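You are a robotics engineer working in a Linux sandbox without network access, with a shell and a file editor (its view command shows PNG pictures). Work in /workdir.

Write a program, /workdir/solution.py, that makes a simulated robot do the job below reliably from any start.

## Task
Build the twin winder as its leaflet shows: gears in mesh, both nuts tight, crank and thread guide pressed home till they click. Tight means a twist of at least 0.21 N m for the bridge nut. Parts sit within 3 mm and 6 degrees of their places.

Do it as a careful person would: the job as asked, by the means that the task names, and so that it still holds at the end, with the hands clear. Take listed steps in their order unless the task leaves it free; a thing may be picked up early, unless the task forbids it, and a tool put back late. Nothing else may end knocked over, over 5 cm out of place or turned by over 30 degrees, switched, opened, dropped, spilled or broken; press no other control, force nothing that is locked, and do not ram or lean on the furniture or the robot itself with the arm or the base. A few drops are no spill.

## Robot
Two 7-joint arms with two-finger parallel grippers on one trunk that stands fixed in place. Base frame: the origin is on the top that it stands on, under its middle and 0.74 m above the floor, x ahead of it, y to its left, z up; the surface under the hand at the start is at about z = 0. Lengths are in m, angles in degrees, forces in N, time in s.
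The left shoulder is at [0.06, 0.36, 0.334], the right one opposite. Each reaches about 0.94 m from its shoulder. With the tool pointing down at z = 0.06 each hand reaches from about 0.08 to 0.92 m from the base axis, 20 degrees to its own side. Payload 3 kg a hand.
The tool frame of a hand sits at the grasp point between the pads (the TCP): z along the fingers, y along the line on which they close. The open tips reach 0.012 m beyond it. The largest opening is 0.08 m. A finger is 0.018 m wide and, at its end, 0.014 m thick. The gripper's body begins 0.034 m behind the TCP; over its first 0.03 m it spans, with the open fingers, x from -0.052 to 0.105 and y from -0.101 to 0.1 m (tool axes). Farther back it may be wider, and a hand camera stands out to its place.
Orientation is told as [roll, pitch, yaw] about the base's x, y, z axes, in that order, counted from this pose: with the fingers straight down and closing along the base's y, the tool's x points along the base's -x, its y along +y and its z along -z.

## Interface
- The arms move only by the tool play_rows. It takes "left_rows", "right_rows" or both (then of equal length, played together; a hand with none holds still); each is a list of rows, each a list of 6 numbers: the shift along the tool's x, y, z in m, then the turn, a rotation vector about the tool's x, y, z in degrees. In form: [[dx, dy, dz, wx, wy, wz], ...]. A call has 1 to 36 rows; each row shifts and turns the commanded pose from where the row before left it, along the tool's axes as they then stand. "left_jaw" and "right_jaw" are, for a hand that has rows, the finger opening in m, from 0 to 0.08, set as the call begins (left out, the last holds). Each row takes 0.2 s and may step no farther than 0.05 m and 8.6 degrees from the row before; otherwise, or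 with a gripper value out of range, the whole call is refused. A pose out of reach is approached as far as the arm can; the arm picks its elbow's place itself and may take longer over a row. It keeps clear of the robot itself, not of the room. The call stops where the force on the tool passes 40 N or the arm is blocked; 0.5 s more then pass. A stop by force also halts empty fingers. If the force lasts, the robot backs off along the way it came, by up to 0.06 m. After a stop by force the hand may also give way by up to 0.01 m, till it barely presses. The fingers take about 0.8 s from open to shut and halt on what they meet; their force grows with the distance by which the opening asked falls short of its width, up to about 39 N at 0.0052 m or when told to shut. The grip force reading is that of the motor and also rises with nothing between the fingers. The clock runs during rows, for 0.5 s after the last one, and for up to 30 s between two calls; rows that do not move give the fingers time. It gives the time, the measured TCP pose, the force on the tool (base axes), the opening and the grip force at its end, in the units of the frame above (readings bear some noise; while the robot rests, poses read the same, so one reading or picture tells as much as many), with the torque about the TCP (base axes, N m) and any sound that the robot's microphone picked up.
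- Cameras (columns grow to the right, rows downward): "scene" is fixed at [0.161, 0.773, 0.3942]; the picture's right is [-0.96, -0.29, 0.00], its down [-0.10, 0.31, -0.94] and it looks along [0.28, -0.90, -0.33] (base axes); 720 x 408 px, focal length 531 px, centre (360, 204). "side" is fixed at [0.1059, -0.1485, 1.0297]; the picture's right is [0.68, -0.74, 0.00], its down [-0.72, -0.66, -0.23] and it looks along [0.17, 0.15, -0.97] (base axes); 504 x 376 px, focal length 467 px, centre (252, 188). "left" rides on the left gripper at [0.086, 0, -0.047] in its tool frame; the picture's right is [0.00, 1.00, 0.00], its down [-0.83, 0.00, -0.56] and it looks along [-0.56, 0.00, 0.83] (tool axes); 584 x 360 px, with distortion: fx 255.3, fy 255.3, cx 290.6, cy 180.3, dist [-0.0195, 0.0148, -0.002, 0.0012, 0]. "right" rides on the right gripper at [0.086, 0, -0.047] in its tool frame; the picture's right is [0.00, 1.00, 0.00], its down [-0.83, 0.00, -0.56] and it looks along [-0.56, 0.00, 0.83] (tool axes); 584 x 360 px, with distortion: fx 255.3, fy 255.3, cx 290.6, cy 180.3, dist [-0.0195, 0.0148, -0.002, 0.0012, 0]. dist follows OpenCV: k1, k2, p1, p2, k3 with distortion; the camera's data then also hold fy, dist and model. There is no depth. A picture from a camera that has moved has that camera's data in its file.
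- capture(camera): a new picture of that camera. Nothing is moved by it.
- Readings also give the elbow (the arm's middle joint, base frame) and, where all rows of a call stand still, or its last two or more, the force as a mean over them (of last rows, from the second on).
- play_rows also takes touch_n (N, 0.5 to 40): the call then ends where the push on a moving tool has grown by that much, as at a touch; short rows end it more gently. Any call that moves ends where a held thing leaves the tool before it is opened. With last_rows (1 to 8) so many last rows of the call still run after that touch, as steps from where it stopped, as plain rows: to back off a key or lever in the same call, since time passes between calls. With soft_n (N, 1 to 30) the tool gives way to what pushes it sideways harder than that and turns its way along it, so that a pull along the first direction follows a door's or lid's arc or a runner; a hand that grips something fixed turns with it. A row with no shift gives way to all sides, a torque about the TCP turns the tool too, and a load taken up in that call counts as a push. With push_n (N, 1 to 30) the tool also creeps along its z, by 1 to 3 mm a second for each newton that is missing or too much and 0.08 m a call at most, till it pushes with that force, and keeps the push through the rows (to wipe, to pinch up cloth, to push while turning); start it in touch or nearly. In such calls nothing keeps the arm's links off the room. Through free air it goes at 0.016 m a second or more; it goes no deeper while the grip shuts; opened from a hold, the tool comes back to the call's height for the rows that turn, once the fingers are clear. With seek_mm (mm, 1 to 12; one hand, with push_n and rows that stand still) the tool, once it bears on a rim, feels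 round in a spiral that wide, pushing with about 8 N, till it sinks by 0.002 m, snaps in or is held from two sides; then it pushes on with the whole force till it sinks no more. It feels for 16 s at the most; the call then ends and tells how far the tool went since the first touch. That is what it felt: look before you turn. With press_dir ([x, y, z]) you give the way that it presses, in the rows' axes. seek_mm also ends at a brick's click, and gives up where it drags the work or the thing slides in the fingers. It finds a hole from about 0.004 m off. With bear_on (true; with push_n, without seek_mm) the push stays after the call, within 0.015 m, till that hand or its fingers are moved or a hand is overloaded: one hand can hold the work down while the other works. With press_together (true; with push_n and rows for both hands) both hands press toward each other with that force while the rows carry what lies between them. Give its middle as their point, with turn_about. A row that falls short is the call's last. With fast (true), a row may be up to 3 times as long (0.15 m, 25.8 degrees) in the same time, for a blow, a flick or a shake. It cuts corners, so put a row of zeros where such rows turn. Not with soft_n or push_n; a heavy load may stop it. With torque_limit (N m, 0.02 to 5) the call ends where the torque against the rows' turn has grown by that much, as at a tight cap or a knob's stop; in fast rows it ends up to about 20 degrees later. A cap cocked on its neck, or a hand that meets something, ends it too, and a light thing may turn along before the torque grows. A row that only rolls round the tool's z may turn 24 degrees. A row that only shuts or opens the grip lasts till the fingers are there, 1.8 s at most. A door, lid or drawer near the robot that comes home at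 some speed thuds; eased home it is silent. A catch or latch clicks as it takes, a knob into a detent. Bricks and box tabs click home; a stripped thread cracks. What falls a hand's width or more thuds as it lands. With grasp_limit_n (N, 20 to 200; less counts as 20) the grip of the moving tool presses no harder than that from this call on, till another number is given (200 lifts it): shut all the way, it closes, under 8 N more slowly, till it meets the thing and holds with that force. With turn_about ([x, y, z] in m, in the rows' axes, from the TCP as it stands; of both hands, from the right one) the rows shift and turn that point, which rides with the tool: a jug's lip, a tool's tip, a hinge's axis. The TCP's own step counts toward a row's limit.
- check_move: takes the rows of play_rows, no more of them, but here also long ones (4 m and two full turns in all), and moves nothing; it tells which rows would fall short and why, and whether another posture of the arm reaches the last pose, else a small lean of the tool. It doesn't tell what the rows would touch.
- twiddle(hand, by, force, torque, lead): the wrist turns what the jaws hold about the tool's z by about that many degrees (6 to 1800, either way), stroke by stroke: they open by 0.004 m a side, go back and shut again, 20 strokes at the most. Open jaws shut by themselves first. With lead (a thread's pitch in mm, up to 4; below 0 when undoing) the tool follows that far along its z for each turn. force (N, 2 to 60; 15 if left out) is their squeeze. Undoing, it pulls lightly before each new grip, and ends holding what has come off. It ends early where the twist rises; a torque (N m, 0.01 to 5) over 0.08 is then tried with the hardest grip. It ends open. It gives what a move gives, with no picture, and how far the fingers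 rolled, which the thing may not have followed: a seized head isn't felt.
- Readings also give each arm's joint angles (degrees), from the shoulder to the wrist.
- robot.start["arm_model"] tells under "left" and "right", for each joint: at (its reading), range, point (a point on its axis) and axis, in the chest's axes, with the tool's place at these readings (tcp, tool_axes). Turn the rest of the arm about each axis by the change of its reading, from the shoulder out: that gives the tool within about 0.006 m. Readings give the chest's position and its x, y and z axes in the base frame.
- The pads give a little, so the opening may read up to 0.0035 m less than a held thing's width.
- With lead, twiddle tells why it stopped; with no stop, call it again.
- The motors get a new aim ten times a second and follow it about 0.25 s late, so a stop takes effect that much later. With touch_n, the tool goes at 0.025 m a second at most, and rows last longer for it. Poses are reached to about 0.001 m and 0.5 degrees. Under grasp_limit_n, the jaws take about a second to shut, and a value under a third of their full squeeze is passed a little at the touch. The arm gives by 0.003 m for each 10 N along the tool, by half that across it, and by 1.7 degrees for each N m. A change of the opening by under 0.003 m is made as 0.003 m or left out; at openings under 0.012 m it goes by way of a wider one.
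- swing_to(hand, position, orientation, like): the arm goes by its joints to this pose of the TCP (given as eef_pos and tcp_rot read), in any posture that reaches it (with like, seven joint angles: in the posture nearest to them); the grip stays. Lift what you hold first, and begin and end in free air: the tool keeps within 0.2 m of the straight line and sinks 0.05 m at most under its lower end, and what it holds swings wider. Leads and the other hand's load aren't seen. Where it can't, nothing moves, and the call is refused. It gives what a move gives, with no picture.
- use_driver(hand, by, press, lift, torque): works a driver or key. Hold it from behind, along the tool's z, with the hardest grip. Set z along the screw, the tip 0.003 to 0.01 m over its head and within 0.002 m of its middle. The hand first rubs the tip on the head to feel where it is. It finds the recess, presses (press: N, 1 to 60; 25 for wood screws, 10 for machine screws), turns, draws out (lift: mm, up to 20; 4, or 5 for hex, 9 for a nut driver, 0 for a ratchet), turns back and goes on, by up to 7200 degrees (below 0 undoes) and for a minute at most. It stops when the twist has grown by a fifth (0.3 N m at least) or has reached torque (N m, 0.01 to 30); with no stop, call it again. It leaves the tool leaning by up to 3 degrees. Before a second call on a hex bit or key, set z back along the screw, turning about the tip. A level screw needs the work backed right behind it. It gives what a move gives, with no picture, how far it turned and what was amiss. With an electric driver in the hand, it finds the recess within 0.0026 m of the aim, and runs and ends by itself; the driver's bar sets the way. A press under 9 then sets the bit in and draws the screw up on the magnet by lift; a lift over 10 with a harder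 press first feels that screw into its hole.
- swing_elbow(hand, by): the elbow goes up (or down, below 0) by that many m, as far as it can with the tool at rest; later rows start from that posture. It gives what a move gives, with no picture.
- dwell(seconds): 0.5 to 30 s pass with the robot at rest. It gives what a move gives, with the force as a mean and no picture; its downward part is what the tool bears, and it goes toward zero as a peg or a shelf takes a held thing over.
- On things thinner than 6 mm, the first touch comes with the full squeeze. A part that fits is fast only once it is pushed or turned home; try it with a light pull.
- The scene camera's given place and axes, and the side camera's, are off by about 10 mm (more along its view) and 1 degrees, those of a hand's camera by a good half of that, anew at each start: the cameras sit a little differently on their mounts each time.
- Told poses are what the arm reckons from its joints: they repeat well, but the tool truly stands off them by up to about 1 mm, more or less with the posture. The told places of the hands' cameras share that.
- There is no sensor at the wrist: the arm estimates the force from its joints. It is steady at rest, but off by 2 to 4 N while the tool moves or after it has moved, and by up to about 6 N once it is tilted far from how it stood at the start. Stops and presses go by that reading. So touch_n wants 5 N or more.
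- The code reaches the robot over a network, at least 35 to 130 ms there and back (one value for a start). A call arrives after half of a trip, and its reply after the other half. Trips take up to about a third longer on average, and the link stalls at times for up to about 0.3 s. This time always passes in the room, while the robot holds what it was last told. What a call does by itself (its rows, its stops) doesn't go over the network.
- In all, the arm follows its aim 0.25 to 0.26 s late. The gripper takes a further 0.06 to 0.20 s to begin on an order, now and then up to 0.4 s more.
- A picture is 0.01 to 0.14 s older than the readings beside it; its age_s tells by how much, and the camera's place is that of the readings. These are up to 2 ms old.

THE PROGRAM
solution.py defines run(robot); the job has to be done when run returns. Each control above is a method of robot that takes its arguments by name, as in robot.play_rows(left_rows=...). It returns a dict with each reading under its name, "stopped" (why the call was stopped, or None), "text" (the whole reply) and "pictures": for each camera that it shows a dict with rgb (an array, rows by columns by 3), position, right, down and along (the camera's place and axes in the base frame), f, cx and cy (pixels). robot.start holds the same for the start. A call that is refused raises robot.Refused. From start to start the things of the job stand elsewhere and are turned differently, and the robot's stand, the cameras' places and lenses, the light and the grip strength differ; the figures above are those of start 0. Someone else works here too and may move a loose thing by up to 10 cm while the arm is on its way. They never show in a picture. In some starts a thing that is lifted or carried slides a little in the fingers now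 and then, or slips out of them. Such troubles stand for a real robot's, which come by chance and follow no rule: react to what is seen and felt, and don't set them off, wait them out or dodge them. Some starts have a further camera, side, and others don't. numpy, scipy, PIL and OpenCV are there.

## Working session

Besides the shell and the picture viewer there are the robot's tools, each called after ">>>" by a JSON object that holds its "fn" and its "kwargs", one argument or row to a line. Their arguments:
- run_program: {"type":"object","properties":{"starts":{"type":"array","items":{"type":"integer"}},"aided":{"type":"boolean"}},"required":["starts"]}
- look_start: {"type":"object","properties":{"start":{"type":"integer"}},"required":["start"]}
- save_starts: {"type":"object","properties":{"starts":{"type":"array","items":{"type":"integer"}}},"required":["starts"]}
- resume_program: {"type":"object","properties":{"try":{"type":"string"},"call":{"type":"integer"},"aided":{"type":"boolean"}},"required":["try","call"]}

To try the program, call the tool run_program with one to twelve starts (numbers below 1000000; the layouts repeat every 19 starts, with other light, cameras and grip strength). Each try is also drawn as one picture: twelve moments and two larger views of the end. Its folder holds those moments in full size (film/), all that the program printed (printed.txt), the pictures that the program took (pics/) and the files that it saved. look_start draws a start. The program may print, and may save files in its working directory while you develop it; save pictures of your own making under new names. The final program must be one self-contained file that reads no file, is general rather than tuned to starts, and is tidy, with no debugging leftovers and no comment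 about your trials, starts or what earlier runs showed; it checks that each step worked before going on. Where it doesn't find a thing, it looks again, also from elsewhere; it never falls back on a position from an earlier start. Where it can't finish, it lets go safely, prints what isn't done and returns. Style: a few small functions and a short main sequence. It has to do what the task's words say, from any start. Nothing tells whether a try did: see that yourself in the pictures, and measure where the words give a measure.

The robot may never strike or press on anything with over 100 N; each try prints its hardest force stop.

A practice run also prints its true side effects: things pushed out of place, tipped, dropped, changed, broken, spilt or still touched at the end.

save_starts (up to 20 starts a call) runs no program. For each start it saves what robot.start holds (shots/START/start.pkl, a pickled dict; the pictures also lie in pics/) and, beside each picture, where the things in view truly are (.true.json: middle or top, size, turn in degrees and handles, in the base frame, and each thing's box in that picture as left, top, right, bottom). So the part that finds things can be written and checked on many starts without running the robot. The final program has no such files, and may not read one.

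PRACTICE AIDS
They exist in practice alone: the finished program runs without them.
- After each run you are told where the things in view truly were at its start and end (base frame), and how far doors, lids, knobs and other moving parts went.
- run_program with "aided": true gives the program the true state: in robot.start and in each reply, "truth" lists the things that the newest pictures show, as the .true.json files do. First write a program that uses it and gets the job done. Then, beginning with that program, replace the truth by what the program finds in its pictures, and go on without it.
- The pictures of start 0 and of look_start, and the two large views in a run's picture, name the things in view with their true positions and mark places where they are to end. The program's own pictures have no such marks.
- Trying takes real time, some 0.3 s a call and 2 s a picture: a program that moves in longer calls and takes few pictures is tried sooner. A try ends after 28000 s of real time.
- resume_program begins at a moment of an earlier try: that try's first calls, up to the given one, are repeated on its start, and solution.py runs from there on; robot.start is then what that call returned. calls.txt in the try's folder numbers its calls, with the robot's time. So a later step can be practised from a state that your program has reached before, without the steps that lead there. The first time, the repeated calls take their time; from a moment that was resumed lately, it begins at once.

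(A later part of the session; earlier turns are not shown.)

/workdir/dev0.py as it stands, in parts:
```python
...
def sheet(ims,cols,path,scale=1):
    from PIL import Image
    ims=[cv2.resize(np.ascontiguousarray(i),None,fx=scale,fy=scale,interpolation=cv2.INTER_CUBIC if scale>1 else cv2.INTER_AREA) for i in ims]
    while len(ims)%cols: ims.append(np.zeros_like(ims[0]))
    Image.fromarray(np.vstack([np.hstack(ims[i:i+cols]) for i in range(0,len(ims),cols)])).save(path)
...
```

```bash
cd /workdir; cat src/l_seat.py; sed -n 60,103p src/c_kit.py; cat harness.py; cat s_dev.py; cat replay.py; sed -n 30,60p dv.py
```

```text
# ---------------------------------------------------------------- putting a part in its place

NUT_TORQUE, LIGHT_PUSH = 0.26, 7
# Where to aim in one try after another: across the hand camera's view and along it, where it judges less well.
AIMS = np.array(sorted(flat_grid(3)[:, :2], key=lambda aim: norm(aim * [1.9, 1]))) * [0.7, 0.85] - [0, 0.3]


def sight_plate(bench, view, screens):
    """The plate's pose as this view has it."""
    def moved(x, _=None):
        return bench.plate @ shift(*x[:2]) @ turn(z=x[2])

    found = fit(PLATE, [view], moved, [2, 2, 0.5], [5, 3, 2, 2], screens)
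    log("  plate", found)
    return moved(found)


def enter(bench, arm, place, misses):
    """Lowers the load onto its mate till it bears. Tells the pose that the tool has when the load is home."""
    part, entry = arm.load, arm.load.fit.entry
    check_hold(arm)
    arm.move(shift(z=entry + 12) @ bench.plate @ place @ inv(arm.in_hand), wait=1)
    check_hold(arm)
    view = bench.view(arm)
    view.screens += bench.things()[3:]
    sight_load(arm, view, felt=misses > 0)
    plate = sight_plate(bench, view, [(part.shape, arm.tool @ arm.in_hand)])
    shot(bench, view, [(part.shape, arm.tool @ arm.in_hand), (PLATE, plate)])
    home = shift(*turn(z=yaw_of(view.pose))[:2, :2] @ AIMS[misses]) @ plate @ place @ inv(arm.in_hand)
    log("  want", (inv(arm.told_error) @ home)[:3, 3])
    arm.move(arm.lag() @ shift(z=entry + 5) @ home, step=2.5)
    arm.move(*(arm.lag() @ shift(z=height) @ home for height in (entry + 2.5, -4)), step=2.5, touch_n=6)
    log("  height", round((arm.tool - home)[2, 3], 1))
    check_hold(arm)
    if norm((arm.tool - home)[:2, 3]) > 3.5:
        raise Setback(f"the {part.kind} has come down beside its place")
    return home


def mesh(bench, arm, home):
    """Eases a wheel that stands on its neighbour's teeth away from them, and turns it, till it drops in."""
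    tries = [shift(*away * bench.plate[:3, 1]) @ arm.turned(teeth * arm.load.shape.period)
             for away, teeth in ((1.2, 0), (2, 0), (1.6, 0.25), (1.6, -0.25), (1.6, 0.5))]
    for eased in tries:
        if 4 < (arm.tool - home)[2, 3] < 10.5:
            arm.move(shift(z=2) @ arm.tool, shift(z=2) @ eased, step=2.5)
            arm.move(shift(z=-12) @ eased, step=2.5, touch_n=6); log("  height", round((arm.tool - home)[2, 3], 1))


def work_down(arm, home):
    """Twists the load under a push till it sinks no more. Near the seat the push is light, or it would slam home."""
    way, push = arm.load.fit, LIGHT_PUSH
    for _ in range(8):
        before = arm.tool
        arm.move(*(arm.turned(way.twist * side) for side in (1, -1, 1, -1, 0)), step=2, wait=3, push_n=push)
        height, sank = (arm.tool - home)[2, 3], (before - arm.tool)[2, 3] > 0.6
        log("  height", round(height, 1))
        if height < -3.5 or not sank and (height < 6 or push > LIGHT_PUSH):
            return
        push = LIGHT_PUSH if sank else way.push


def insert(bench, arm, landing):
    """Puts the load on its mate, aiming a little aside after each miss."""
    part, seat = arm.load, carry(bench, arm, landing)
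    for misses in range(part.fit.tries):
        home = enter(bench, arm, inv(bench.plate) @ seat, misses)
        if "gear" in part.kind:
            mesh(bench, arm, home)
        if part.fit.push and 0.8 + 2.2 * part.fit.clicks < (arm.tool - home)[2, 3] < part.fit.entry - 1.5:
            work_down(arm, home)
        check_hold(arm)
        height = (arm.tool - home)[2, 3]
        if height < part.fit.started:
            part.pose = shift(z=max(0, height)) @ seat @ turn(z=yaw_of(inv(seat) @ arm.tool @ arm.in_hand))
            return
        if 1.2 < height - part.fit.entry < 8:  # It bore early, so it hangs lower in the fingers than was thought.
            arm.in_hand = inv(arm.tool) @ shift(z=part.fit.entry - height) @ arm.tool @ arm.in_hand
    raise Setback(f"the {part.kind} does not go in")


def height_over(part, seat):
    """How high the part stands over its seat; endless unless it is on its mate."""
    offset = middle_of(part.shape, part.pose) - middle_of(part.shape, seat)
    return offset[2] if norm(offset[:2]) < 2.5 and abs(part.pose[2, 2]) > 0.99 else np.inf


def press(bench, part, seat):
    """Presses on the part with the fingertips, harder if need be, and tells whether it is home."""
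    height = height_over(part, seat)
    arm, tool = come_over(bench, spun(seat @ shift(z=part.fit.face + height + 12) @ FLIP), part.fit.gap)
    for force, slack in ((part.fit.press, 2), (part.fit.press + 7, 3)):
        arm.move(shift(z=-height - 18) @ tool, step=1.3, touch_n=force)
        off = abs((inv(arm.told_error) @ arm.tool - tool)[2, 3] + height)
        log("  pressed", round((inv(arm.told_error) @ arm.tool - tool)[2, 3] + height, 1), arm.heard)
        home = bench.clicked() and off < 4.5 if part.fit.clicks else off < slack
        if home:
            break
        arm.move(shift(z=6) @ arm.tool)
    withdraw(arm)
    return home


def tighten(bench, seat):
    """Runs the nut down till it stops and adds a slow stroke in the hardest grip. Tells whether it took the twist."""
    def set_true():
        return tool @ turn(z=yaw_of(inv(tool) @ arm.tool))

    arm, tool = come_over(bench, spun(seat @ shift(z=21) @ FLIP), 42)
    for _ in range(14):
        arm.move(set_true(), step=3, touch_n=9, jaw=42)
        turning = arm.read(arm.robot.twiddle(hand=arm.side, by=480, force=40, lead=1.25, torque=NUT_TORQUE))
        if arm.gap < 22:  # The fingers have closed on the bare post.
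            withdraw(arm)
            return False
        if not turning:
            break
    tight = arm.stopped_by("torque")
    arm.move(set_true() @ shift(z=3) @ turn(z=-60), step=4, jaw=38)
    arm.move(arm.aim, jaw=0, wait=2)
    end = arm.aim @ turn(z=60)
    if not tight:
        arm.move(end, step=1, torque_limit=NUT_TORQUE)
        tight = arm.stopped_by("torque")
    arm.move(end, step=1)
    arm.move(arm.aim, jaw=38, wait=2)
    withdraw(arm)
    return tight


def on_mate(part, seat, views, screens):
    """The likeliest pose of the part on the way up from its seat."""
    return best_shift(part.shape, seat, views, np.arange(0, part.fit.entry, 0.5)[:, None] * [0, 0, 1], screens)


def is_seen_home(bench, part, seat):
    views, screens = [bench.view(min(bench.arms, key=Arm.parked))], bench.things(part)
    pose = on_mate(part, shift(z=-height_over(part, seat)) @ part.pose, views, screens)
    offset = (best_shift(part.shape, pose, views, 1.5 * flat_grid(7), screens) - seat)[:3, 3]
    log("  seated", round(likeness(part.shape, pose, views, screens), 2), offset)
    return offset[2] < 5 and norm(offset[:2]) < 3.5 and likeness(part.shape, pose, views, screens) > 0.3
         *((f"{colour} reel", shift(REEL_ROW, y, PLATE_TOP)) for colour, y in zip(COLOURS, REEL_YS)),
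         *((f"{colour} bobbin", shift(GEAR_ROW, y, 68)) for colour, y in zip(COLOURS, REEL_YS)),
         ("crank", shift(GEAR_ROW, GEAR_YS[-1], 90) @ turn(z=-90))]


@dataclass
class Fit:
    """How a part goes home: the height over its seat at which it meets its mate, and the push (N) and twist that
    work it down. For a part that may sit tight also the force (N) to press it with, the height of the face to
    press on and the gap that the fingertips leave for a pin there."""
    entry: float
    push: float
    twist: float
    press: float = 0.0
    face: float = 0.0
    gap: float = 13.0
    clicks: bool = False
    tries: int = 15

    @property
    def started(self):
        """The height under which the part may be let go. What is pressed later need not be home by then."""
        return self.entry - (4 if self.push else 2) if self.press else 3


FITS = {"bush": Fit(10, 12, 10, 12, 18, gap=0), "big gear": Fit(14, 8, 2, tries=9),
        "spindle gear": Fit(14, 8, 4, tries=9), "idler gear": Fit(14, 8, 3, tries=9),
        "spacer": Fit(51, 14, 6, 12, 32), "bar": Fit(42, 14, 0.4), "nut": Fit(11, 0, 0, 8, 14),
        "guide": Fit(9, 8, 5, 31, 53, gap=0, clicks=True, tries=5),
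        "crank": Fit(9, 8, 3, 31, 11, gap=0, clicks=True),
        **{f"{colour} reel": Fit(41, 14, 6, 12, 48) for colour in COLOURS},
        **{f"{colour} bobbin": Fit(16, 14, 6, 12, 13) for colour in COLOURS}}


class Part:
    """A piece of the kit. Its pose is None while it is carried or lost."""

    def __init__(self, kind, place=None):
        self.kind, self.place, self.shape, self.fit = kind, place, SHAPES[kind], FITS[kind]
        self.pose = self.last_seen = None
        self.fitted, self.tried = False, []

    def lose(self, near):
        self.pose, self.last_seen = None, near
"dev only: logging robot proxy, checkpoints, survey cache"
from dv import *
import os,re
T0=time.time()
def short(t):
    for a,b in ((r'; the commanded pose[^|]*',''),(r'stops so far[^|]*',''),(r'the force on the tool changed by as much as was asked','touch'),(r'stopped in row (\d+) \((left|right) hand\)',r'STOP \1'),(r'the (left|right) tool went since the first touch','went')): t=re.sub(a,b,t)
    return t
class Proxy:
    def __init__(s,r): s._r=r; s.start=r.start; s.Refused=r.Refused; s.n=0; s.quiet=False
    def __getattr__(s,k):
        f=getattr(s._r,k)
        def g(**a):
            s.n+=1
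            try: r=f(**a)
            except s.Refused as e: log(f'    #{s.n} {k} REFUSED',e); s.n-=1; raise
            if k=='capture': log(f'    #{s.n} capture',a['camera']); return r
            h=a.get('hand') or ('left' if 'left_rows' in a else 'right')
            o={x:(round(y,4) if isinstance(y,float) else y) for x,y in a.items() if x not in('hand','position','orientation','like','press_dir',h+'_rows')}
            extra=short(' | '.join(l for l in r['text'].split('\n') if not re.match(r'(time|left_|right_|chest |(left|right) joints allow)',l)))
            log(f"    #{s.n} t{r['time']} w{time.time()-T0:.0f} {k[:5]} {h[0]}",o or '',np.multiply(r[h+'_eef_pos'],1000),'F',r[h+'_force'],'gap',round(r[h+'_finger_gap']*1000,1),extra[:400],*([r[h+'_joint angles'][6]] if k=='twiddle' else []))
            if k=='swing_to' and abs(np.subtract(r[h+'_joint angles'],a['like'])).max()>15: log('    posture differs',np.round(a['like']),r[h+'_joint angles'])
            return r
        return g
def startno(): return int(re.search(r'start(\d+)',os.getcwd()).group(1))
def state(b):
    return dict(model=b.robot.start['arm_model'],plate=b.plate,n=b.robot.n,
      parts=[{k:v for k,v in vars(p).items() if k not in('shape','tried','place')} for p in b.parts],
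      arms=[{k:(b.parts.index(v) if k=='load' and v else v) for k,v in vars(a).items() if k not in('robot','other','chain','reply')} for a in b.arms])
def restore(b,s,full=True):
    b.plate=s['plate']
    for p,d in zip(b.parts,s['parts']): vars(p).update(d); p.shape=SHAPES[p.kind]; p.fit=FITS[p.kind]
    for a,d in zip(b.arms,s['arms']):
        if full:
            vars(a).update(d); a.load=None if d['load'] is None else b.parts[d['load']]
        else: a.mount_error,a.palette,a.told_error=d['mount_error'],d['palette'],d['told_error']; a.read(a.reply)
def checkpoint(b,name=''):
    pickle.dump(state(b),open(f'ck_{b.robot.n}.pkl','wb')); log('== CHECKPOINT',b.robot.n,name)
import dv; dv.checkpoint=checkpoint
def begin(robot,resume=None):
    r=Proxy(robot)
    if resume:
        s=pickle.load(open(f'/workdir/runs/{resume[0]}/ck_{resume[1]}.pkl','rb'))
        base=pickle.load(open('/workdir/cache/start%d.pkl'%startno(),'rb'))
        r.start={**base,**{k:v for k,v in robot.start.items()}}; r.n=s['n']; b=Bench(r); restore(b,s); return b
    os.makedirs('/workdir/cache',exist_ok=True)
    pickle.dump({k:v for k,v in robot.start.items() if k!='pictures'},open('/workdir/cache/start%d.pkl'%startno(),'wb'))
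    b=Bench(r); f='/workdir/cache/survey%d.pkl'%startno()
    if os.path.exists(f): restore(b,pickle.load(open(f,'rb')),False)
    else:
        V=survey(b); pickle.dump(state(b),open(f,'wb'))
        pickle.dump({a.side:(a.mount_error,b.plate,[dict(rgb=x.rgb,lens=x.lens,told=a.told_error@x.told,screens=[p for s,p in x.screens if s is not LEAFLET]) for x in V if x.palette is a.palette]) for a in b.arms},open('survey.pkl','wb'))
        for a in b.arms: log('mount',P(a.mount_error),a.told_error[:3,3])
        log('plate',P(b.plate))
    for p in b.parts: log('part',p.kind,None if p.pose is None else P(p.pose),round(getattr(p,'score',0),2))
    return b
import sys
sys.path.insert(0,'/workdir')
from harness import *
def run(robot):
    bench=begin(robot)
    try:
        for part in bench.parts:
            if not part.fitted: install(bench, part)
        print("The winder is built.")
    except (Setback, robot.Refused) as trouble:
        print(f"Stopped: {trouble}.")
    with contextlib.suppress(Setback, robot.Refused):
        recover(bench)
        for arm in bench.arms: bench.park(arm)
"offline: rebuild calibration and views from a run's saved pictures"
from fake import *
import re,os
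def pics(run):
    out=[]
    for f in glob.glob(f'/workdir/runs/{run}/pics/*.json'):
        n,side=re.search(r'/(\d+)_([a-z]+)\.json',f).groups()
        if side in SIDES and int(n): out.append((int(n),side,f))
    return sorted(out)
CAM=shift(*CAMERA_AT); CAM[:3,:3]=Rotation.from_matrix(np.transpose([[0,1,0],[-.827,0,-.562],[-.562,0,.827]])).as_matrix()
def getview(b,p,gap=0):
    n,side,f=p; d=json.load(open(f)); d['rgb']=cv2.imread(f[:-4]+'png')[...,::-1]
    arm=b.arms[SIDES.index(side)]; v=View(d,arm); v.n=n
    v.screens=[(fingers(gap),v.told@inv(CAM))]+b.tall_things()
    return v
def setup(run):
    b=Bench(Fake(0)); ps=pics(run)
    b.plate=rough_plate(getview(b,ps[0],80)); V=[]
    for arm in b.arms:
        mine=[p for p in ps[1:] if p[1]==arm.side]; it=iter(mine)
        b.look=lambda *a: getview(b,next(it),80)
        V+=calibrate(b,arm)
    del b.look
    return b,ps
def P(T): return np.r_[T[:3,3],rotvec(T)].round(2)
def shot(b,v,items,screens=()):
    cv2.imwrite(f'm{b.robot.n}.jpg',overlay(v,items,k=2,screens=screens)[...,::-1],[cv2.IMWRITE_JPEG_QUALITY,92])
def keep(arm,v):
    pickle.dump(dict(jpg=cv2.imencode('.png',v.rgb)[1],lens=v.lens,pose=v.pose,tool=arm.tool,in_hand=arm.in_hand,kind=arm.load.kind,gap=arm.gap,side=arm.side),open(f'sl_{arm.robot.n}.pkl','wb'))
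```

```bash
cd /workdir && awk '{printf "%s:%s:%s ", $1,int($2),substr($4,1,2)}' runs/062_start149/calls.txt | fold -w 3000 | sed -n 2p; ls runs/062_start149/pics | grep png | tr '\n' ' '
```

```text
ca 290:533:pl 291:533:ca 292:536:pl 293:537:pl 294:539:pl 295:540:sw 296:542:pl 297:542:ca 298:544:pl 299:548:pl 300:550:pl 301:552:pl 302:552:ca 303:554:sw 304:554:ca 305:557:pl 306:557:ca 307:560:pl 308:561:pl 309:563:pl 310:566:sw 311:568:pl 312:568:ca 313:569:pl 314:571:pl 315:572:pl 316:572:ca 317:573:pl 318:575:pl 319:576:pl 320:578:pl 321:579:sw 322:581:pl 323:582:pl 324:613:tw 325:614:pl 326:644:tw 327:646:pl 328:685:tw 329:686:pl 330:725:tw 331:727:pl 332:753:tw 333:755:pl 334:757:pl 335:763:pl 336:764:pl 337:766:pl 338:771:sw 339:773:pl 340:777:pl 341:779:pl 342:782:sw 343:782:ca 344:785:pl 345:785:ca 346:787:pl 347:789:pl 348:791:pl 349:793:sw 350:795:pl 351:795:ca 352:796:pl 353:798:pl 354:799:pl 355:801:pl 356:802:sw 357:804:pl 358:805:pl 359:835:tw 360:837:pl 361:867:tw 362:868:pl 363:908:tw 364:909:pl 365:948:tw 366:949:pl 367:977:tw 368:979:pl 369:980:pl 370:987:pl 371:988:pl 372:990:pl 373:992:sw 374:994:pl 375:998:pl 376:1000:pl 377:1003:sw 378:1006:sw 379:1009:sw 380:1012:sw 381:1012:ca 382:1015:pl 383:1015:ca 384:1017:pl 385:1018:pl 386:1020:pl 387:1020:ca 388:1025:sw 389:1028:sw 390:1030:sw 391:1030:ca 392:1030:ca 393:1032:pl 394:1032:ca 395:1035:pl 396:1036:pl 397:1038:pl 398:1039:pl 399:1041:sw 400:1044:sw 401:1046:sw 402:1048:sw 403:1051:pl 404:1051:ca 405:1052:pl 406:1054:pl 407:1058:pl 408:1060:pl 409:1062:pl 410:1063:sw 411:1065:pl 412:1070:pl 413:1072:pl 414:1077:sw 415:1080:sw 416:1082:sw 417:1084:sw 418:1084:ca 419:1086:pl 420:1086:ca 421:1089:pl 422:1090:pl 423:1092:pl 424:1095:sw 425:1098:sw 426:1101:sw 427:1103:pl 428:1103:ca 429:1104:pl 430:1106:pl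 431:1107:pl 432:1107:ca 433:1109:pl 434:1110:pl 435:1111:pl 436:1111:ca 437:1113:pl 438:1117:pl 439:1119:pl 440:1121:pl 441:1122:sw 442:1124:pl 443:1127:pl 444:1129:pl 445:1135:sw 446:1138:sw 447:1140:sw 448:1143:sw 449:1143:ca 450:1146:pl 451:1146:ca 452:1148:pl 453:1149:pl 454:1151:pl 455:1159:pl 456:1162:pl 457:1163:pl 458:1164:ca 459:1165:pl 460:1168:pl 461:1172:pl 462:1176:pl 463:1178:pl 464:1180:pl 465:1184:sw 466:1186:pl 467:1190:pl 468:1191:pl 469:1195:sw 470:1199:sw 471:1202:sw 472:1204:sw 473:1206:sw 474:1206:ca 475:1210:pl 476:1210:ca 477:1212:pl 478:1213:pl 479:1215:pl 480:1219:sw 481:1221:pl 482:1221:ca 483:1222:pl 484:1225:pl 485:1226:pl 486:1228:pl 487:1229:sw 488:1231:pl 489:1235:pl 490:1236:pl 491:1238:sw 492:1241:sw 493:1241:ca 494:1243:pl 495:1243:ca 496:1246:pl 497:1247:pl 498:1250:pl 499:1252:sw 500:1254:pl 501:1254:ca 502:1255:pl 503:1258:pl 504:1260:pl 505:1261:pl 506:1262:sw 507:1264:pl 508:1268:pl 509:1270:pl 510:1276:sw 511:1276:ca 512:1278:pl 513:1278:ca 514:1281:pl 515:1282:pl 516:1284:pl 517:1286:sw 518:1290:sw 519:1291:sw 520:1293:pl 521:1297:pl 522:1298:pl 523:1300:pl 524:1301:sw 525:1302:sw 526:1302:ca 527:1305:sw 528:1305:ca 529:1307:sw 530:1307:ca 531:1309:sw 532:1309:ca 533:1315:sw 534:1316:ca 535:1316:sw 536:1316:ca 537:1323:sw 538:1325:sw 539:1327:sw 540:1327:ca 541:1330:pl 542:1330:ca 543:1332:pl 544:1334:pl 545:1336:pl 546:1336:ca
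000_left.png 000_right.png 000_scene.png 000_side.png 004_left.png 006_left.png 009_left.png 011_left.png 014_left.png 016_left.png 018_left.png 021_left.png 024_left.png 026_left.png 029_left.png 032_left.png 035_left.png 037_left.png 040_left.png 042_left.png 044_left.png 047_left.png 053_right.png 056_right.png 058_right.png 061_right.png 063_right.png 065_right.png 068_right.png 070_right.png 073_right.png 075_right.png 077_right.png 080_right.png 082_right.png 085_right.png 087_right.png 089_right.png 091_right.png 096_left.png 098_left.png 106_left.png 122_left.png 124_left.png 131_left.png 142_left.png 144_left.png 151_left.png 155_left.png 167_left.png 169_left.png 175_left.png 190_left.png 193_left.png 199_left.png 205_left.png 207_left.png 209_left.png 215_left.png 221_left.png 223_left.png 225_left.png 232_left.png 237_left.png 243_right.png 245_right.png 251_right.png 257_right.png 263_left.png 265_left.png 272_left.png 276_left.png 280_left.png 284_left.png 289_left.png 293_left.png 297_left.png 309_left.png 311_left.png 317_left.png 328_left.png 330_left.png 336_left.png 342_left.png 344_left.png 346_left.png 352_left.png 356_left.png 389_left.png 391_left.png 397_left.png 431_right.png 433_right.png 437_right.png 441_right.png 442_left.png 444_left.png 454_left.png 469_left.png 471_left.png 479_left.png 483_left.png 488_left.png 501_right.png 503_right.png 511_right.png 528_left.png 530_left.png 536_left.png 548_left.png 550_left.png 556_left.png 566_left.png 568_left.png 582_left.png 584_left.png 586_left.png 588_left.png 590_left.png 592_left.png 596_left.png 598_left.png 602_left.png 607_left.png 608_right.png 610_right.png 622_right.png 
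```

View /workdir/runs/062_start149/film.png

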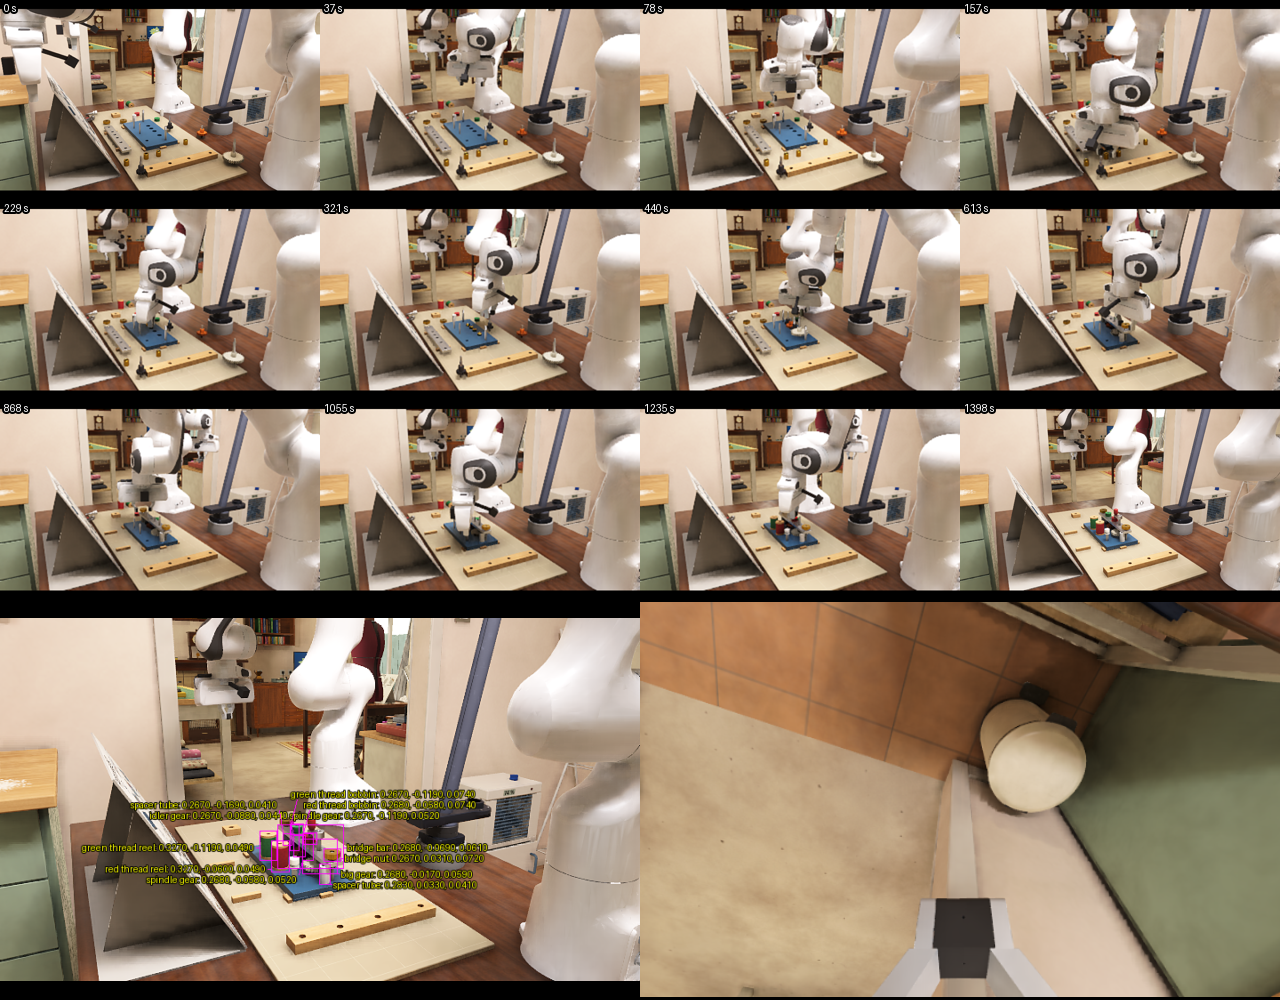

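```bash
cd /workdir && cat > sheet.py <<'E'
import sys,glob,cv2,numpy as np
run=sys.argv[1]; T=[]
for n in sys.argv[2:]:
    f=glob.glob(f'/workdir/runs/{run}/pics/{int(n):03d}_*.png')[0]
    im=cv2.resize(cv2.imread(f),(584,360)); cv2.putText(im,f.split('/')[-1],(5,22),0,0.7,(0,255,255),2); T.append(im)
while len(T)%3: T.append(T[0]*0)
cv2.imwrite('/tmp/sheet.png',np.vstack([np.hstack(T[i:i+3]) for i in range(0,len(T),3)]))
E
python3 sheet.py 062_start149 243 245 251 257 263 265 272 276 280; sed -n 210,275p runs/062_start149/calls.txt | awk '{printf "%s:%s:%s ", $1,$2,substr($4,1,2)}'; head -3 runs/062_start149/calls.txt; ls runs/062_start147/pics | grep png | tail -75 | tr '\n' ' '; sed -n 133,179p src/k_hold.py; sed -n 1,150p src/j_plan.py
```

```text
210:400.8:pl 211:400.9:ca 212:403.6:pl 213:405.0:pl 214:406.7:pl 215:409.9:sw 216:412.3:pl 217:412.3:ca 218:413.6:pl 219:416.5:pl 220:418.0:pl 221:419.8:pl 222:419.8:ca 223:423.8:sw 224:427.0:sw 225:429.9:sw 226:432.7:sw 227:435.3:sw 228:435.4:ca 229:437.9:pl 230:438.0:ca 231:440.2:pl 232:441.5:pl 233:443.5:pl 234:445.6:sw 235:447.6:pl 236:447.6:ca 237:449.1:pl 238:450.5:pl 239:451.6:pl 240:451.7:ca 241:453.2:pl 242:454.5:pl 243:455.6:pl 244:455.7:ca 245:457.1:pl 246:458.5:pl 247:459.7:pl 248:459.7:ca 249:461.0:pl 250:462.6:pl 251:463.5:pl 252:463.5:ca 253:464.8:pl 254:466.2:pl 255:467.3:pl 256:467.4:ca 257:468.6:pl 258:470.2:pl 259:471.3:pl 260:471.4:ca 261:472.8:pl 262:478.7:pl 263:479.7:pl 264:481.6:pl 265:486.0:sw 266:488.4:pl 267:491.9:pl 268:493.7:pl 269:495.9:sw 270:498.1:sw 271:498.1:ca 272:500.5:pl 273:500.5:ca 274:503.0:pl 275:504.5:pl 1 2.9 s swing_to
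2 5.8 s swing_to
3 5.9 s capture
126_right.png 128_right.png 131_right.png 133_right.png 135_right.png 138_right.png 140_right.png 144_right.png 146_right.png 149_right.png 151_right.png 153_right.png 156_right.png 158_right.png 161_right.png 165_right.png 167_right.png 169_right.png 172_right.png 174_right.png 176_right.png 182_left.png 184_left.png 189_left.png 191_left.png 193_left.png 195_left.png 197_left.png 199_left.png 202_left.png 204_left.png 217_left.png 219_left.png 222_left.png 225_left.png 227_left.png 230_left.png 232_left.png 234_left.png 236_left.png 238_left.png 240_left.png 243_left.png 245_left.png 247_left.png 249_left.png 251_left.png 253_left.png 256_left.png 258_left.png 260_left.png 262_left.png 264_left.png 266_left.png 269_left.png 271_left.png 273_left.png 275_left.png 277_left.png 279_left.png 282_left.png 284_left.png 286_left.png 288_left.png 290_left.png 292_left.png 295_left.png 297_left.png 299_left.png 301_left.png 303_left.png 305_left.png 308_left.png 310_left.png 312_left.png def shove(bench, part):
    """Slides a part that no hand gets round a little way, to where there is more room."""
    middle, points = middle_of(part.shape, part.pose), apply(part.pose, part.shape.rims[:, :3])
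    ways = spun(shift(*middle[:2], points[:, 2].min() + 15) @ turn(z=yaw_of(bench.plate)), 90)
    ends = [(part.shape, ways @ shift(16, 0, 4) @ inv(ways) @ part.pose)]
    room = clearance(ends, bench.tall_things(), 80.0) + 20 * clearance(ends, bench.things(part), 2.0)
    for way in ways[np.argsort(-room)[:3]]:
        behind = way @ shift(apply(inv(way), points)[:, 0].min() - 13)
        tools = np.vstack([behind @ turn(y=lean) @ spun(FLIP, 180) for lean in (0, 12, 24)])
        with contextlib.suppress(Setback):
            arm, tool = come_over(bench, tools, part.shape.size / 2)
            arm.move(tool, shift(*20 * way[:3, 0]) @ tool, step=3, touch_n=9)
            withdraw(arm)
            break
    part.lose(part.pose)


def pick(bench, part, seat):
    """Gets the part, or what is in its way, into a hand. Tells which arm has it and for what landing."""
    plan = plan_pick(bench, part, seat)
    if plan is None:
        shove(bench, part)
        raise Setback(f"no hand gets round the {part.kind}")
    part, arm, grasp, joints, goal = plan
    part.tried.append((arm, part.pose @ grasp.tool))
    bench.send(arm, joints, part.pose)
    take(bench, arm, part, grasp)
    part.pose = None
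    arm.move(hovering(arm.aim), step=20)
    check_hold(arm)
    if isinstance(goal, Handover):
        hand_over(bench, arm, goal)
        return arm.other, goal.landing
    return arm, goal


def recover(bench):
    """Brings the hands clear and lays down what they hold."""
    for arm in sorted(bench.arms, key=lambda arm: arm.load is not None):
        if arm.load:
            arm.load.pose = None
            arm.move(hovering(arm.tool), step=10)
            upright, as_held = (min(mat_landings(bench, arm.load, pose), key=lambda spot: spot.cost(arm, arm.grasp))
                                for pose in (np.eye(4), FLIP @ inv(arm.grasp.tool)))
            set_down(bench, arm, upright if upright.cost(arm, arm.grasp) < np.inf else as_held)
        elif arm.tool[2, 3] < HOVER - 10 or norm((arm.tool - arm.other.tool)[:3, 3]) < 100:
            withdraw(arm)

# ---------------------------------------------------------------- choosing how to hold a part and where to take it

HOVER, STANDOFF = 175, 38
# How far the pads may lie above a hold, beside it and askew: in a firm grip, and in one just fit to shift a part.
FIRM = ((0, 0, 0), (2.7, 0, 0), (5, 0, 0), (6.5, 0, 0))
SCANT = tuple(itertools.product((1, 5, 8.5, 11.5), (0, -5, 5, -10, 10), (0, -7, 7)))
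# Frames whose y axes are the ways in which the fingers may close on a part.
ROUND = [turn(z=spin) for spin in range(0, 360, 15)]
ENDS = [turn(x=90), turn(x=-90)]
ALONG_X = [turn(z=90), turn(z=-90)]
# Where a part can be held: the pads' middle, the width there and the ways to close. The first is best to seat it.
HOLDS = {"bush": [(0, 0, 18, 16, ROUND), (0, 0, 0, 16, ROUND), (0, 0, 9, 18, ENDS)],
         "big gear": [(0, 0, 49, 8, ROUND), (0, 0, 62, 8, ROUND), (0, 0, 20, 61, ROUND), (0, 0, 3, 8, ROUND)],
         "spindle gear": [(0, 0, 36, 15, ROUND), (0, 0, 48, 8, ROUND), (0, 0, 15, 26, ROUND), (0, 0, 3, 8, ROUND)],
         "idler gear": [(0, 0, 36, 15, ROUND), (0, 0, 49, 8, ROUND), (0, 0, 19, 38, ROUND), (0, 0, 3, 8, ROUND)],
         "spacer": [(0, 0, 27, 18, ROUND), (0, 0, 5, 18, ROUND), (0, 0, 16, 32, ENDS)],
         "bar": [(0, y, 7, 32, [turn(y=roll) @ way for roll in (0, -13, 13, -17, 17, -22, 22) for way in ALONG_X])
                 for y in (-20, 20, -25, 25, -15, 15, -10, 10, -30, 30, 0)],
         "nut": [(0, 0, 13, 29.4, ROUND), (0, 0, 5, 29.4, ROUND), (0, 0, 7, 14, ENDS)],
         "guide": [(0, 0, 43.5, 18, ROUND), (0, 0, 52, 18, ROUND), (0, 0, 17, 10, ROUND), (0, 0, 1, 10, ROUND),
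                   (0, 0, 26, 52, ENDS)],
         "crank": [(0, 0, 10.5, 20, ROUND), (13.7, 0, 11, 47.3, ALONG_X), (30, 0, 21, 14.6, ROUND),
                   (31, 0, 13.5, 27, ENDS), (0, 0, 5.5, 11, ENDS)],
         **{f"{colour} reel": [(0, 0, 38, 31, ROUND), (0, 0, 10, 31, ROUND), (0, 0, 24, 48, ENDS)]
            for colour in COLOURS},
         **{f"{colour} bobbin": [(0, 0, 11, 25, ROUND), (0, 0, 2, 25, ROUND), (0, 0, 6.5, 13, ENDS)]
            for colour in COLOURS}}


@dataclass(eq=False)
class Grasp:
    """The tool's pose in the part's frame, the width held, the opening to come in with and the hold's rank."""
    tool: np.ndarray
    width: float
    opening: float = 0.0
    cost: float = 0.0
    rank: int = 0

    def alike(self, part):
        """A key shared by the grasps that differ only by a turn of a round part."""
        return (self.width, *self.tool[2].round(1)) if part.shape.period < 90 else self


def hovering(tools):
    tools = tools.copy()
    tools[..., 2, 3] = np.maximum(tools[..., 2, 3], HOVER)
    return tools


def spun(pose, period=15.0):
    """The pose, turned all the way round the vertical through it."""
    pivot = shift(*pose[:3, 3])
    return np.array([pivot @ turn(z=spin) for spin in np.arange(0, 359, period)]) @ inv(pivot) @ pose


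def slant_cost(tools):
    return ((180 - tilt_of(tools)) / 35) ** 2 + (3 * tools[..., 2, 1]) ** 2


def tightness(bench, tools, opening, *but):
    """How awkward it is for the hand to be at each of the poses, for lack of room."""
    room, raised = clearance(hand_at(np.r_[tools, shift(z=5) @ tools], opening),
                             bench.things(*but) + bench.furniture(), 6.0).reshape(2, -1)
    return np.where(np.minimum(room, raised) > 0.8, (6 - raised) ** 2 / 10, np.inf)


def strain(bench, arm, tools, standoff=0):
    """How awkward it is for the arm to come down to each of the poses, and its postures above them."""
    paths = np.stack([hovering(tools @ shift(z=-standoff)), tools], 1)
    costs, joints = bench.postures(arm, paths, arm.other.rest(tools[0]))
    return np.where(clearance([(PALM, paths[:, 0])], bench.tall_things()) > 1, costs, np.inf), joints


def bite(shape, grips, width):
    """The area over which the shape meets the pad that has less of it."""
    pads = [flat_grid(4)[:, [0, 2, 1]] * 2 + [0, side * (width / 2 - 2), 3] for side in (1, -1)]
    return 4 * np.min([(shape.distance(apply(grips, pad)) < 0).sum(1) for pad in pads], 0)


def grips_on(part, pose, hold, count=500, offsets=FIRM):
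    """The best ways to take that hold of the part from above while it has this pose, and their costs."""
    (*point, width, ways), up = hold, pose[2, :3]
    ways = turn(z=np.degrees(np.arctan2(up[1], up[0])) * (ways is ROUND)) @ ways
    turns = np.vstack([ways @ turn(y=lean) @ FLIP @ shift(z=-3) for lean in np.arange(-180, 180, 7.5)])
    turns = turns[(tilt_of(pose @ turns) > 125) & (slant_cost(pose @ turns) < 3.5)]
    grips = np.vstack([shift(*point + rise * up) @ turns @ shift(aside) @ turn(x=skew)
                       for rise, aside, skew in offsets])
    area = bite(part.shape, grips, width)
    off = np.repeat(norm(offsets, axis=1), len(turns))
    costs = np.minimum((off / 5.5) ** 4, off / 2) + (35 / (area + 1)) ** 2 + slant_cost(pose @ grips)
    costs[(area < 24) | (clearance(hand_at(grips, width + 5), [(part.shape, np.eye(4))], 1.0) < 0.5)] = np.inf
    order = np.argsort(costs)[:min(np.isfinite(costs).sum(), count)]
    return grips[order], costs[order]


def grasps_of(bench, part, count, offsets=FIRM):
    """Those of the best so many grasps of each hold for which there is room round the part."""
    for rank, hold in enumerate(HOLDS[part.kind]):
        grips, costs = grips_on(part, part.pose, hold, count, offsets)
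        for at in range(0, len(grips), 100):
            some, width = slice(at, at + 100), hold[3]
            poses = part.pose @ np.r_[grips[some], grips[some] @ shift(z=-STANDOFF)]
            wide, narrow = (tightness(bench, poses, width + spare, part).reshape(2, -1).max(0) + costs[some] + 7 / spare
                            for spare in (14, 7))
            yield from (Grasp(grip, width, width + (14 if a < b else 7), min(a, b), rank)
                        for grip, a, b in zip(grips[some], wide, narrow) if b < np.inf)


class Landing:
    """Setting a part down in one of some poses, which differ by level shifts and turns only."""

    def __init__(self, bench, part, poses, costs=0.0, on_seat=False):
        self.bench, self.part, self.poses, self.costs, self.on_seat = bench, part, poses, costs, on_seat
        self.known = {}

    def rough_cost(self, grasp):
        slant = slant_cost(self.poses[0] @ grasp.tool)
        return slant * max(4, 2.5 * slant) + 1.5 * min(grasp.rank, 2) ** 2 if self.on_seat else slant + 14

    def cost(self, arm, grasp):
        key = arm, grasp.alike(self.part) if self.on_seat else grasp
            self.known[key] = self.plan(arm, grasp)[0]

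    def plan(self, arm, grasp):
        """The cost of the best pose for the part so held, that pose and the arm's posture above it."""
        tools = self.poses @ grasp.tool
        costs = self.costs + tightness(self.bench, shift(z=1) @ tools, grasp.width + 7, self.part)
        others = [] if self.on_seat else self.bench.things(self.part)
        room = clearance([(self.part.shape, shift(z=4) @ self.poses)], others)
        free = np.flatnonzero((costs < np.inf) & (room > 2))
        if not len(free):
            return np.inf, None, None
        strains, joints = strain(self.bench, arm, tools[free])
        best = np.argmin(costs[free] + strains)
        return costs[free[best]] + strains[best], self.poses[free[best]], joints[best]


class Handover:
    """Passing a part to the other hand, which takes it from the top for a landing."""

    def __init__(self, landing):
        self.landing, self.part, self.known = landing, landing.part, {}
        hold = HOLDS[self.part.kind][0]
        self.grips, costs = grips_on(self.part, landing.poses[0], hold)
        self.takes = [Grasp(grip, hold[3], hold[3] + 10, cost) for grip, cost in zip(self.grips, costs)]
        self.costs = costs + [landing.rough_cost(take) for take in self.takes]
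```

View /tmp/sheet.png

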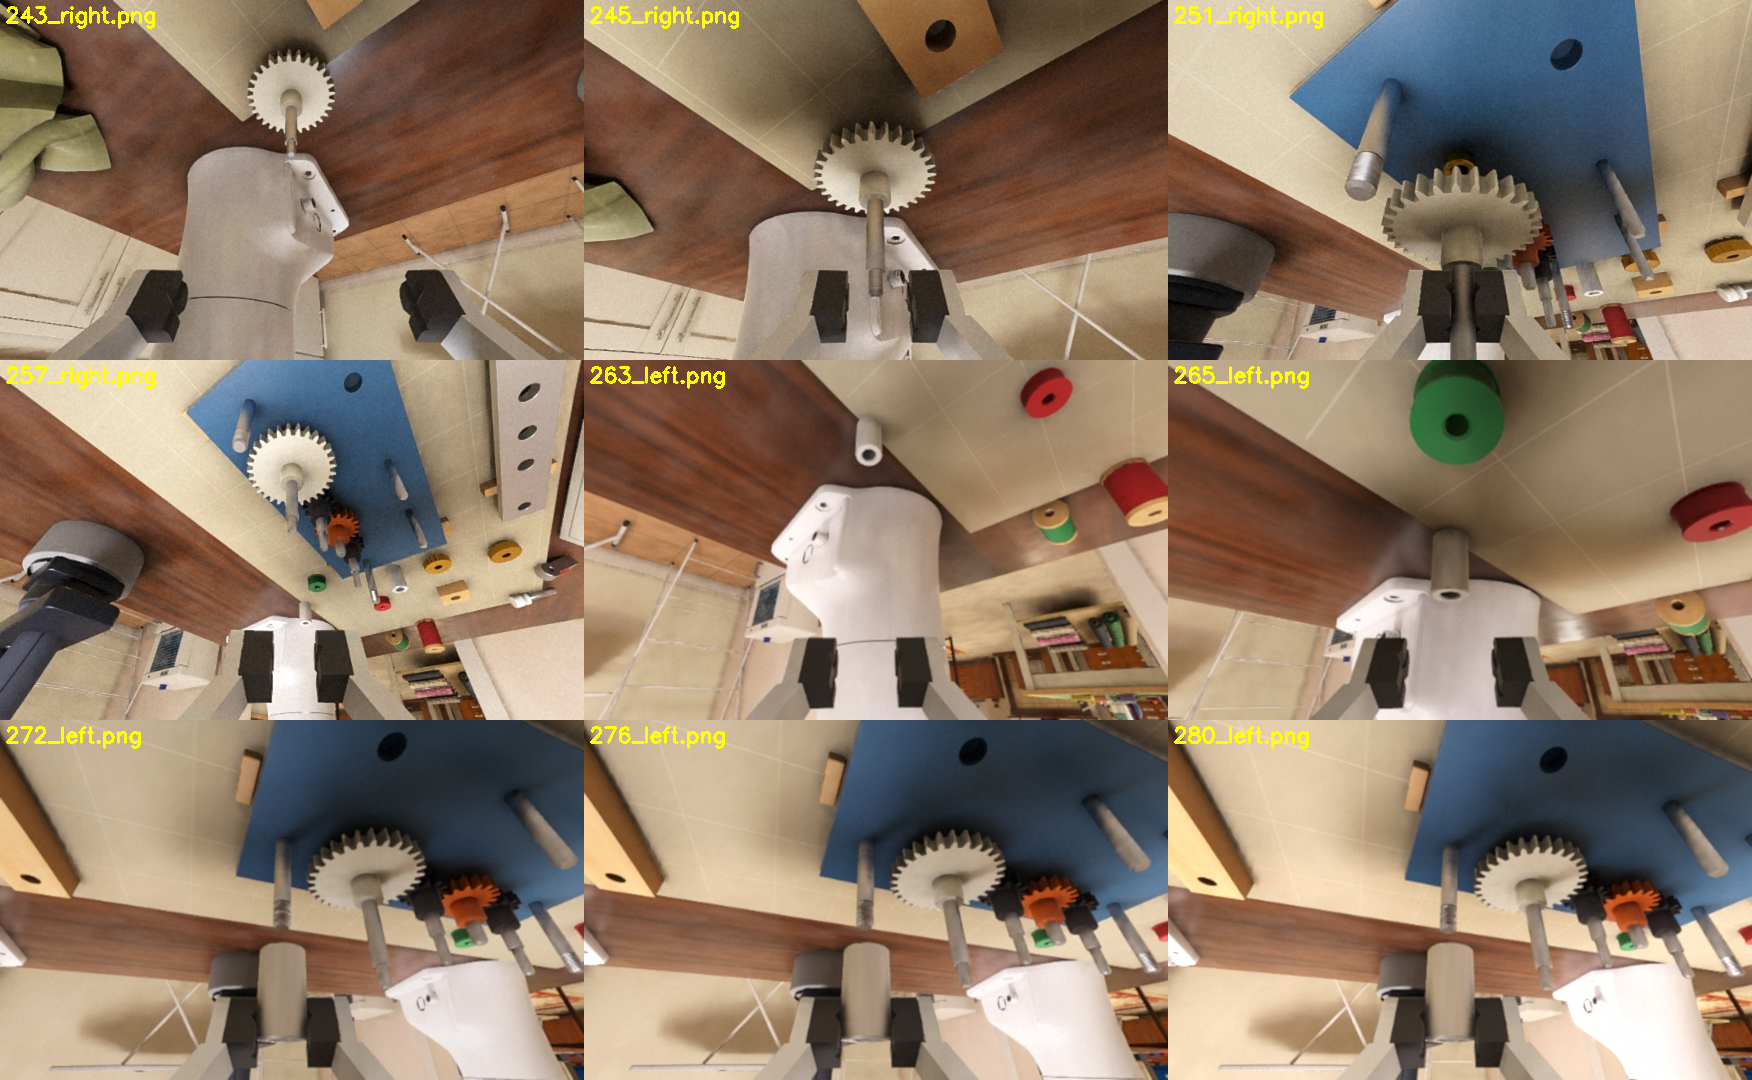

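```bash
cd /workdir && python3 sheet.py 062_start149 272 284 289 293 297 309 317 328 336; cp /tmp/sheet.png /tmp/sheetA.png; python3 sheet.py 062_start147 182 184 189 202 204 217 219 225 312
```

```text
(no output)
```

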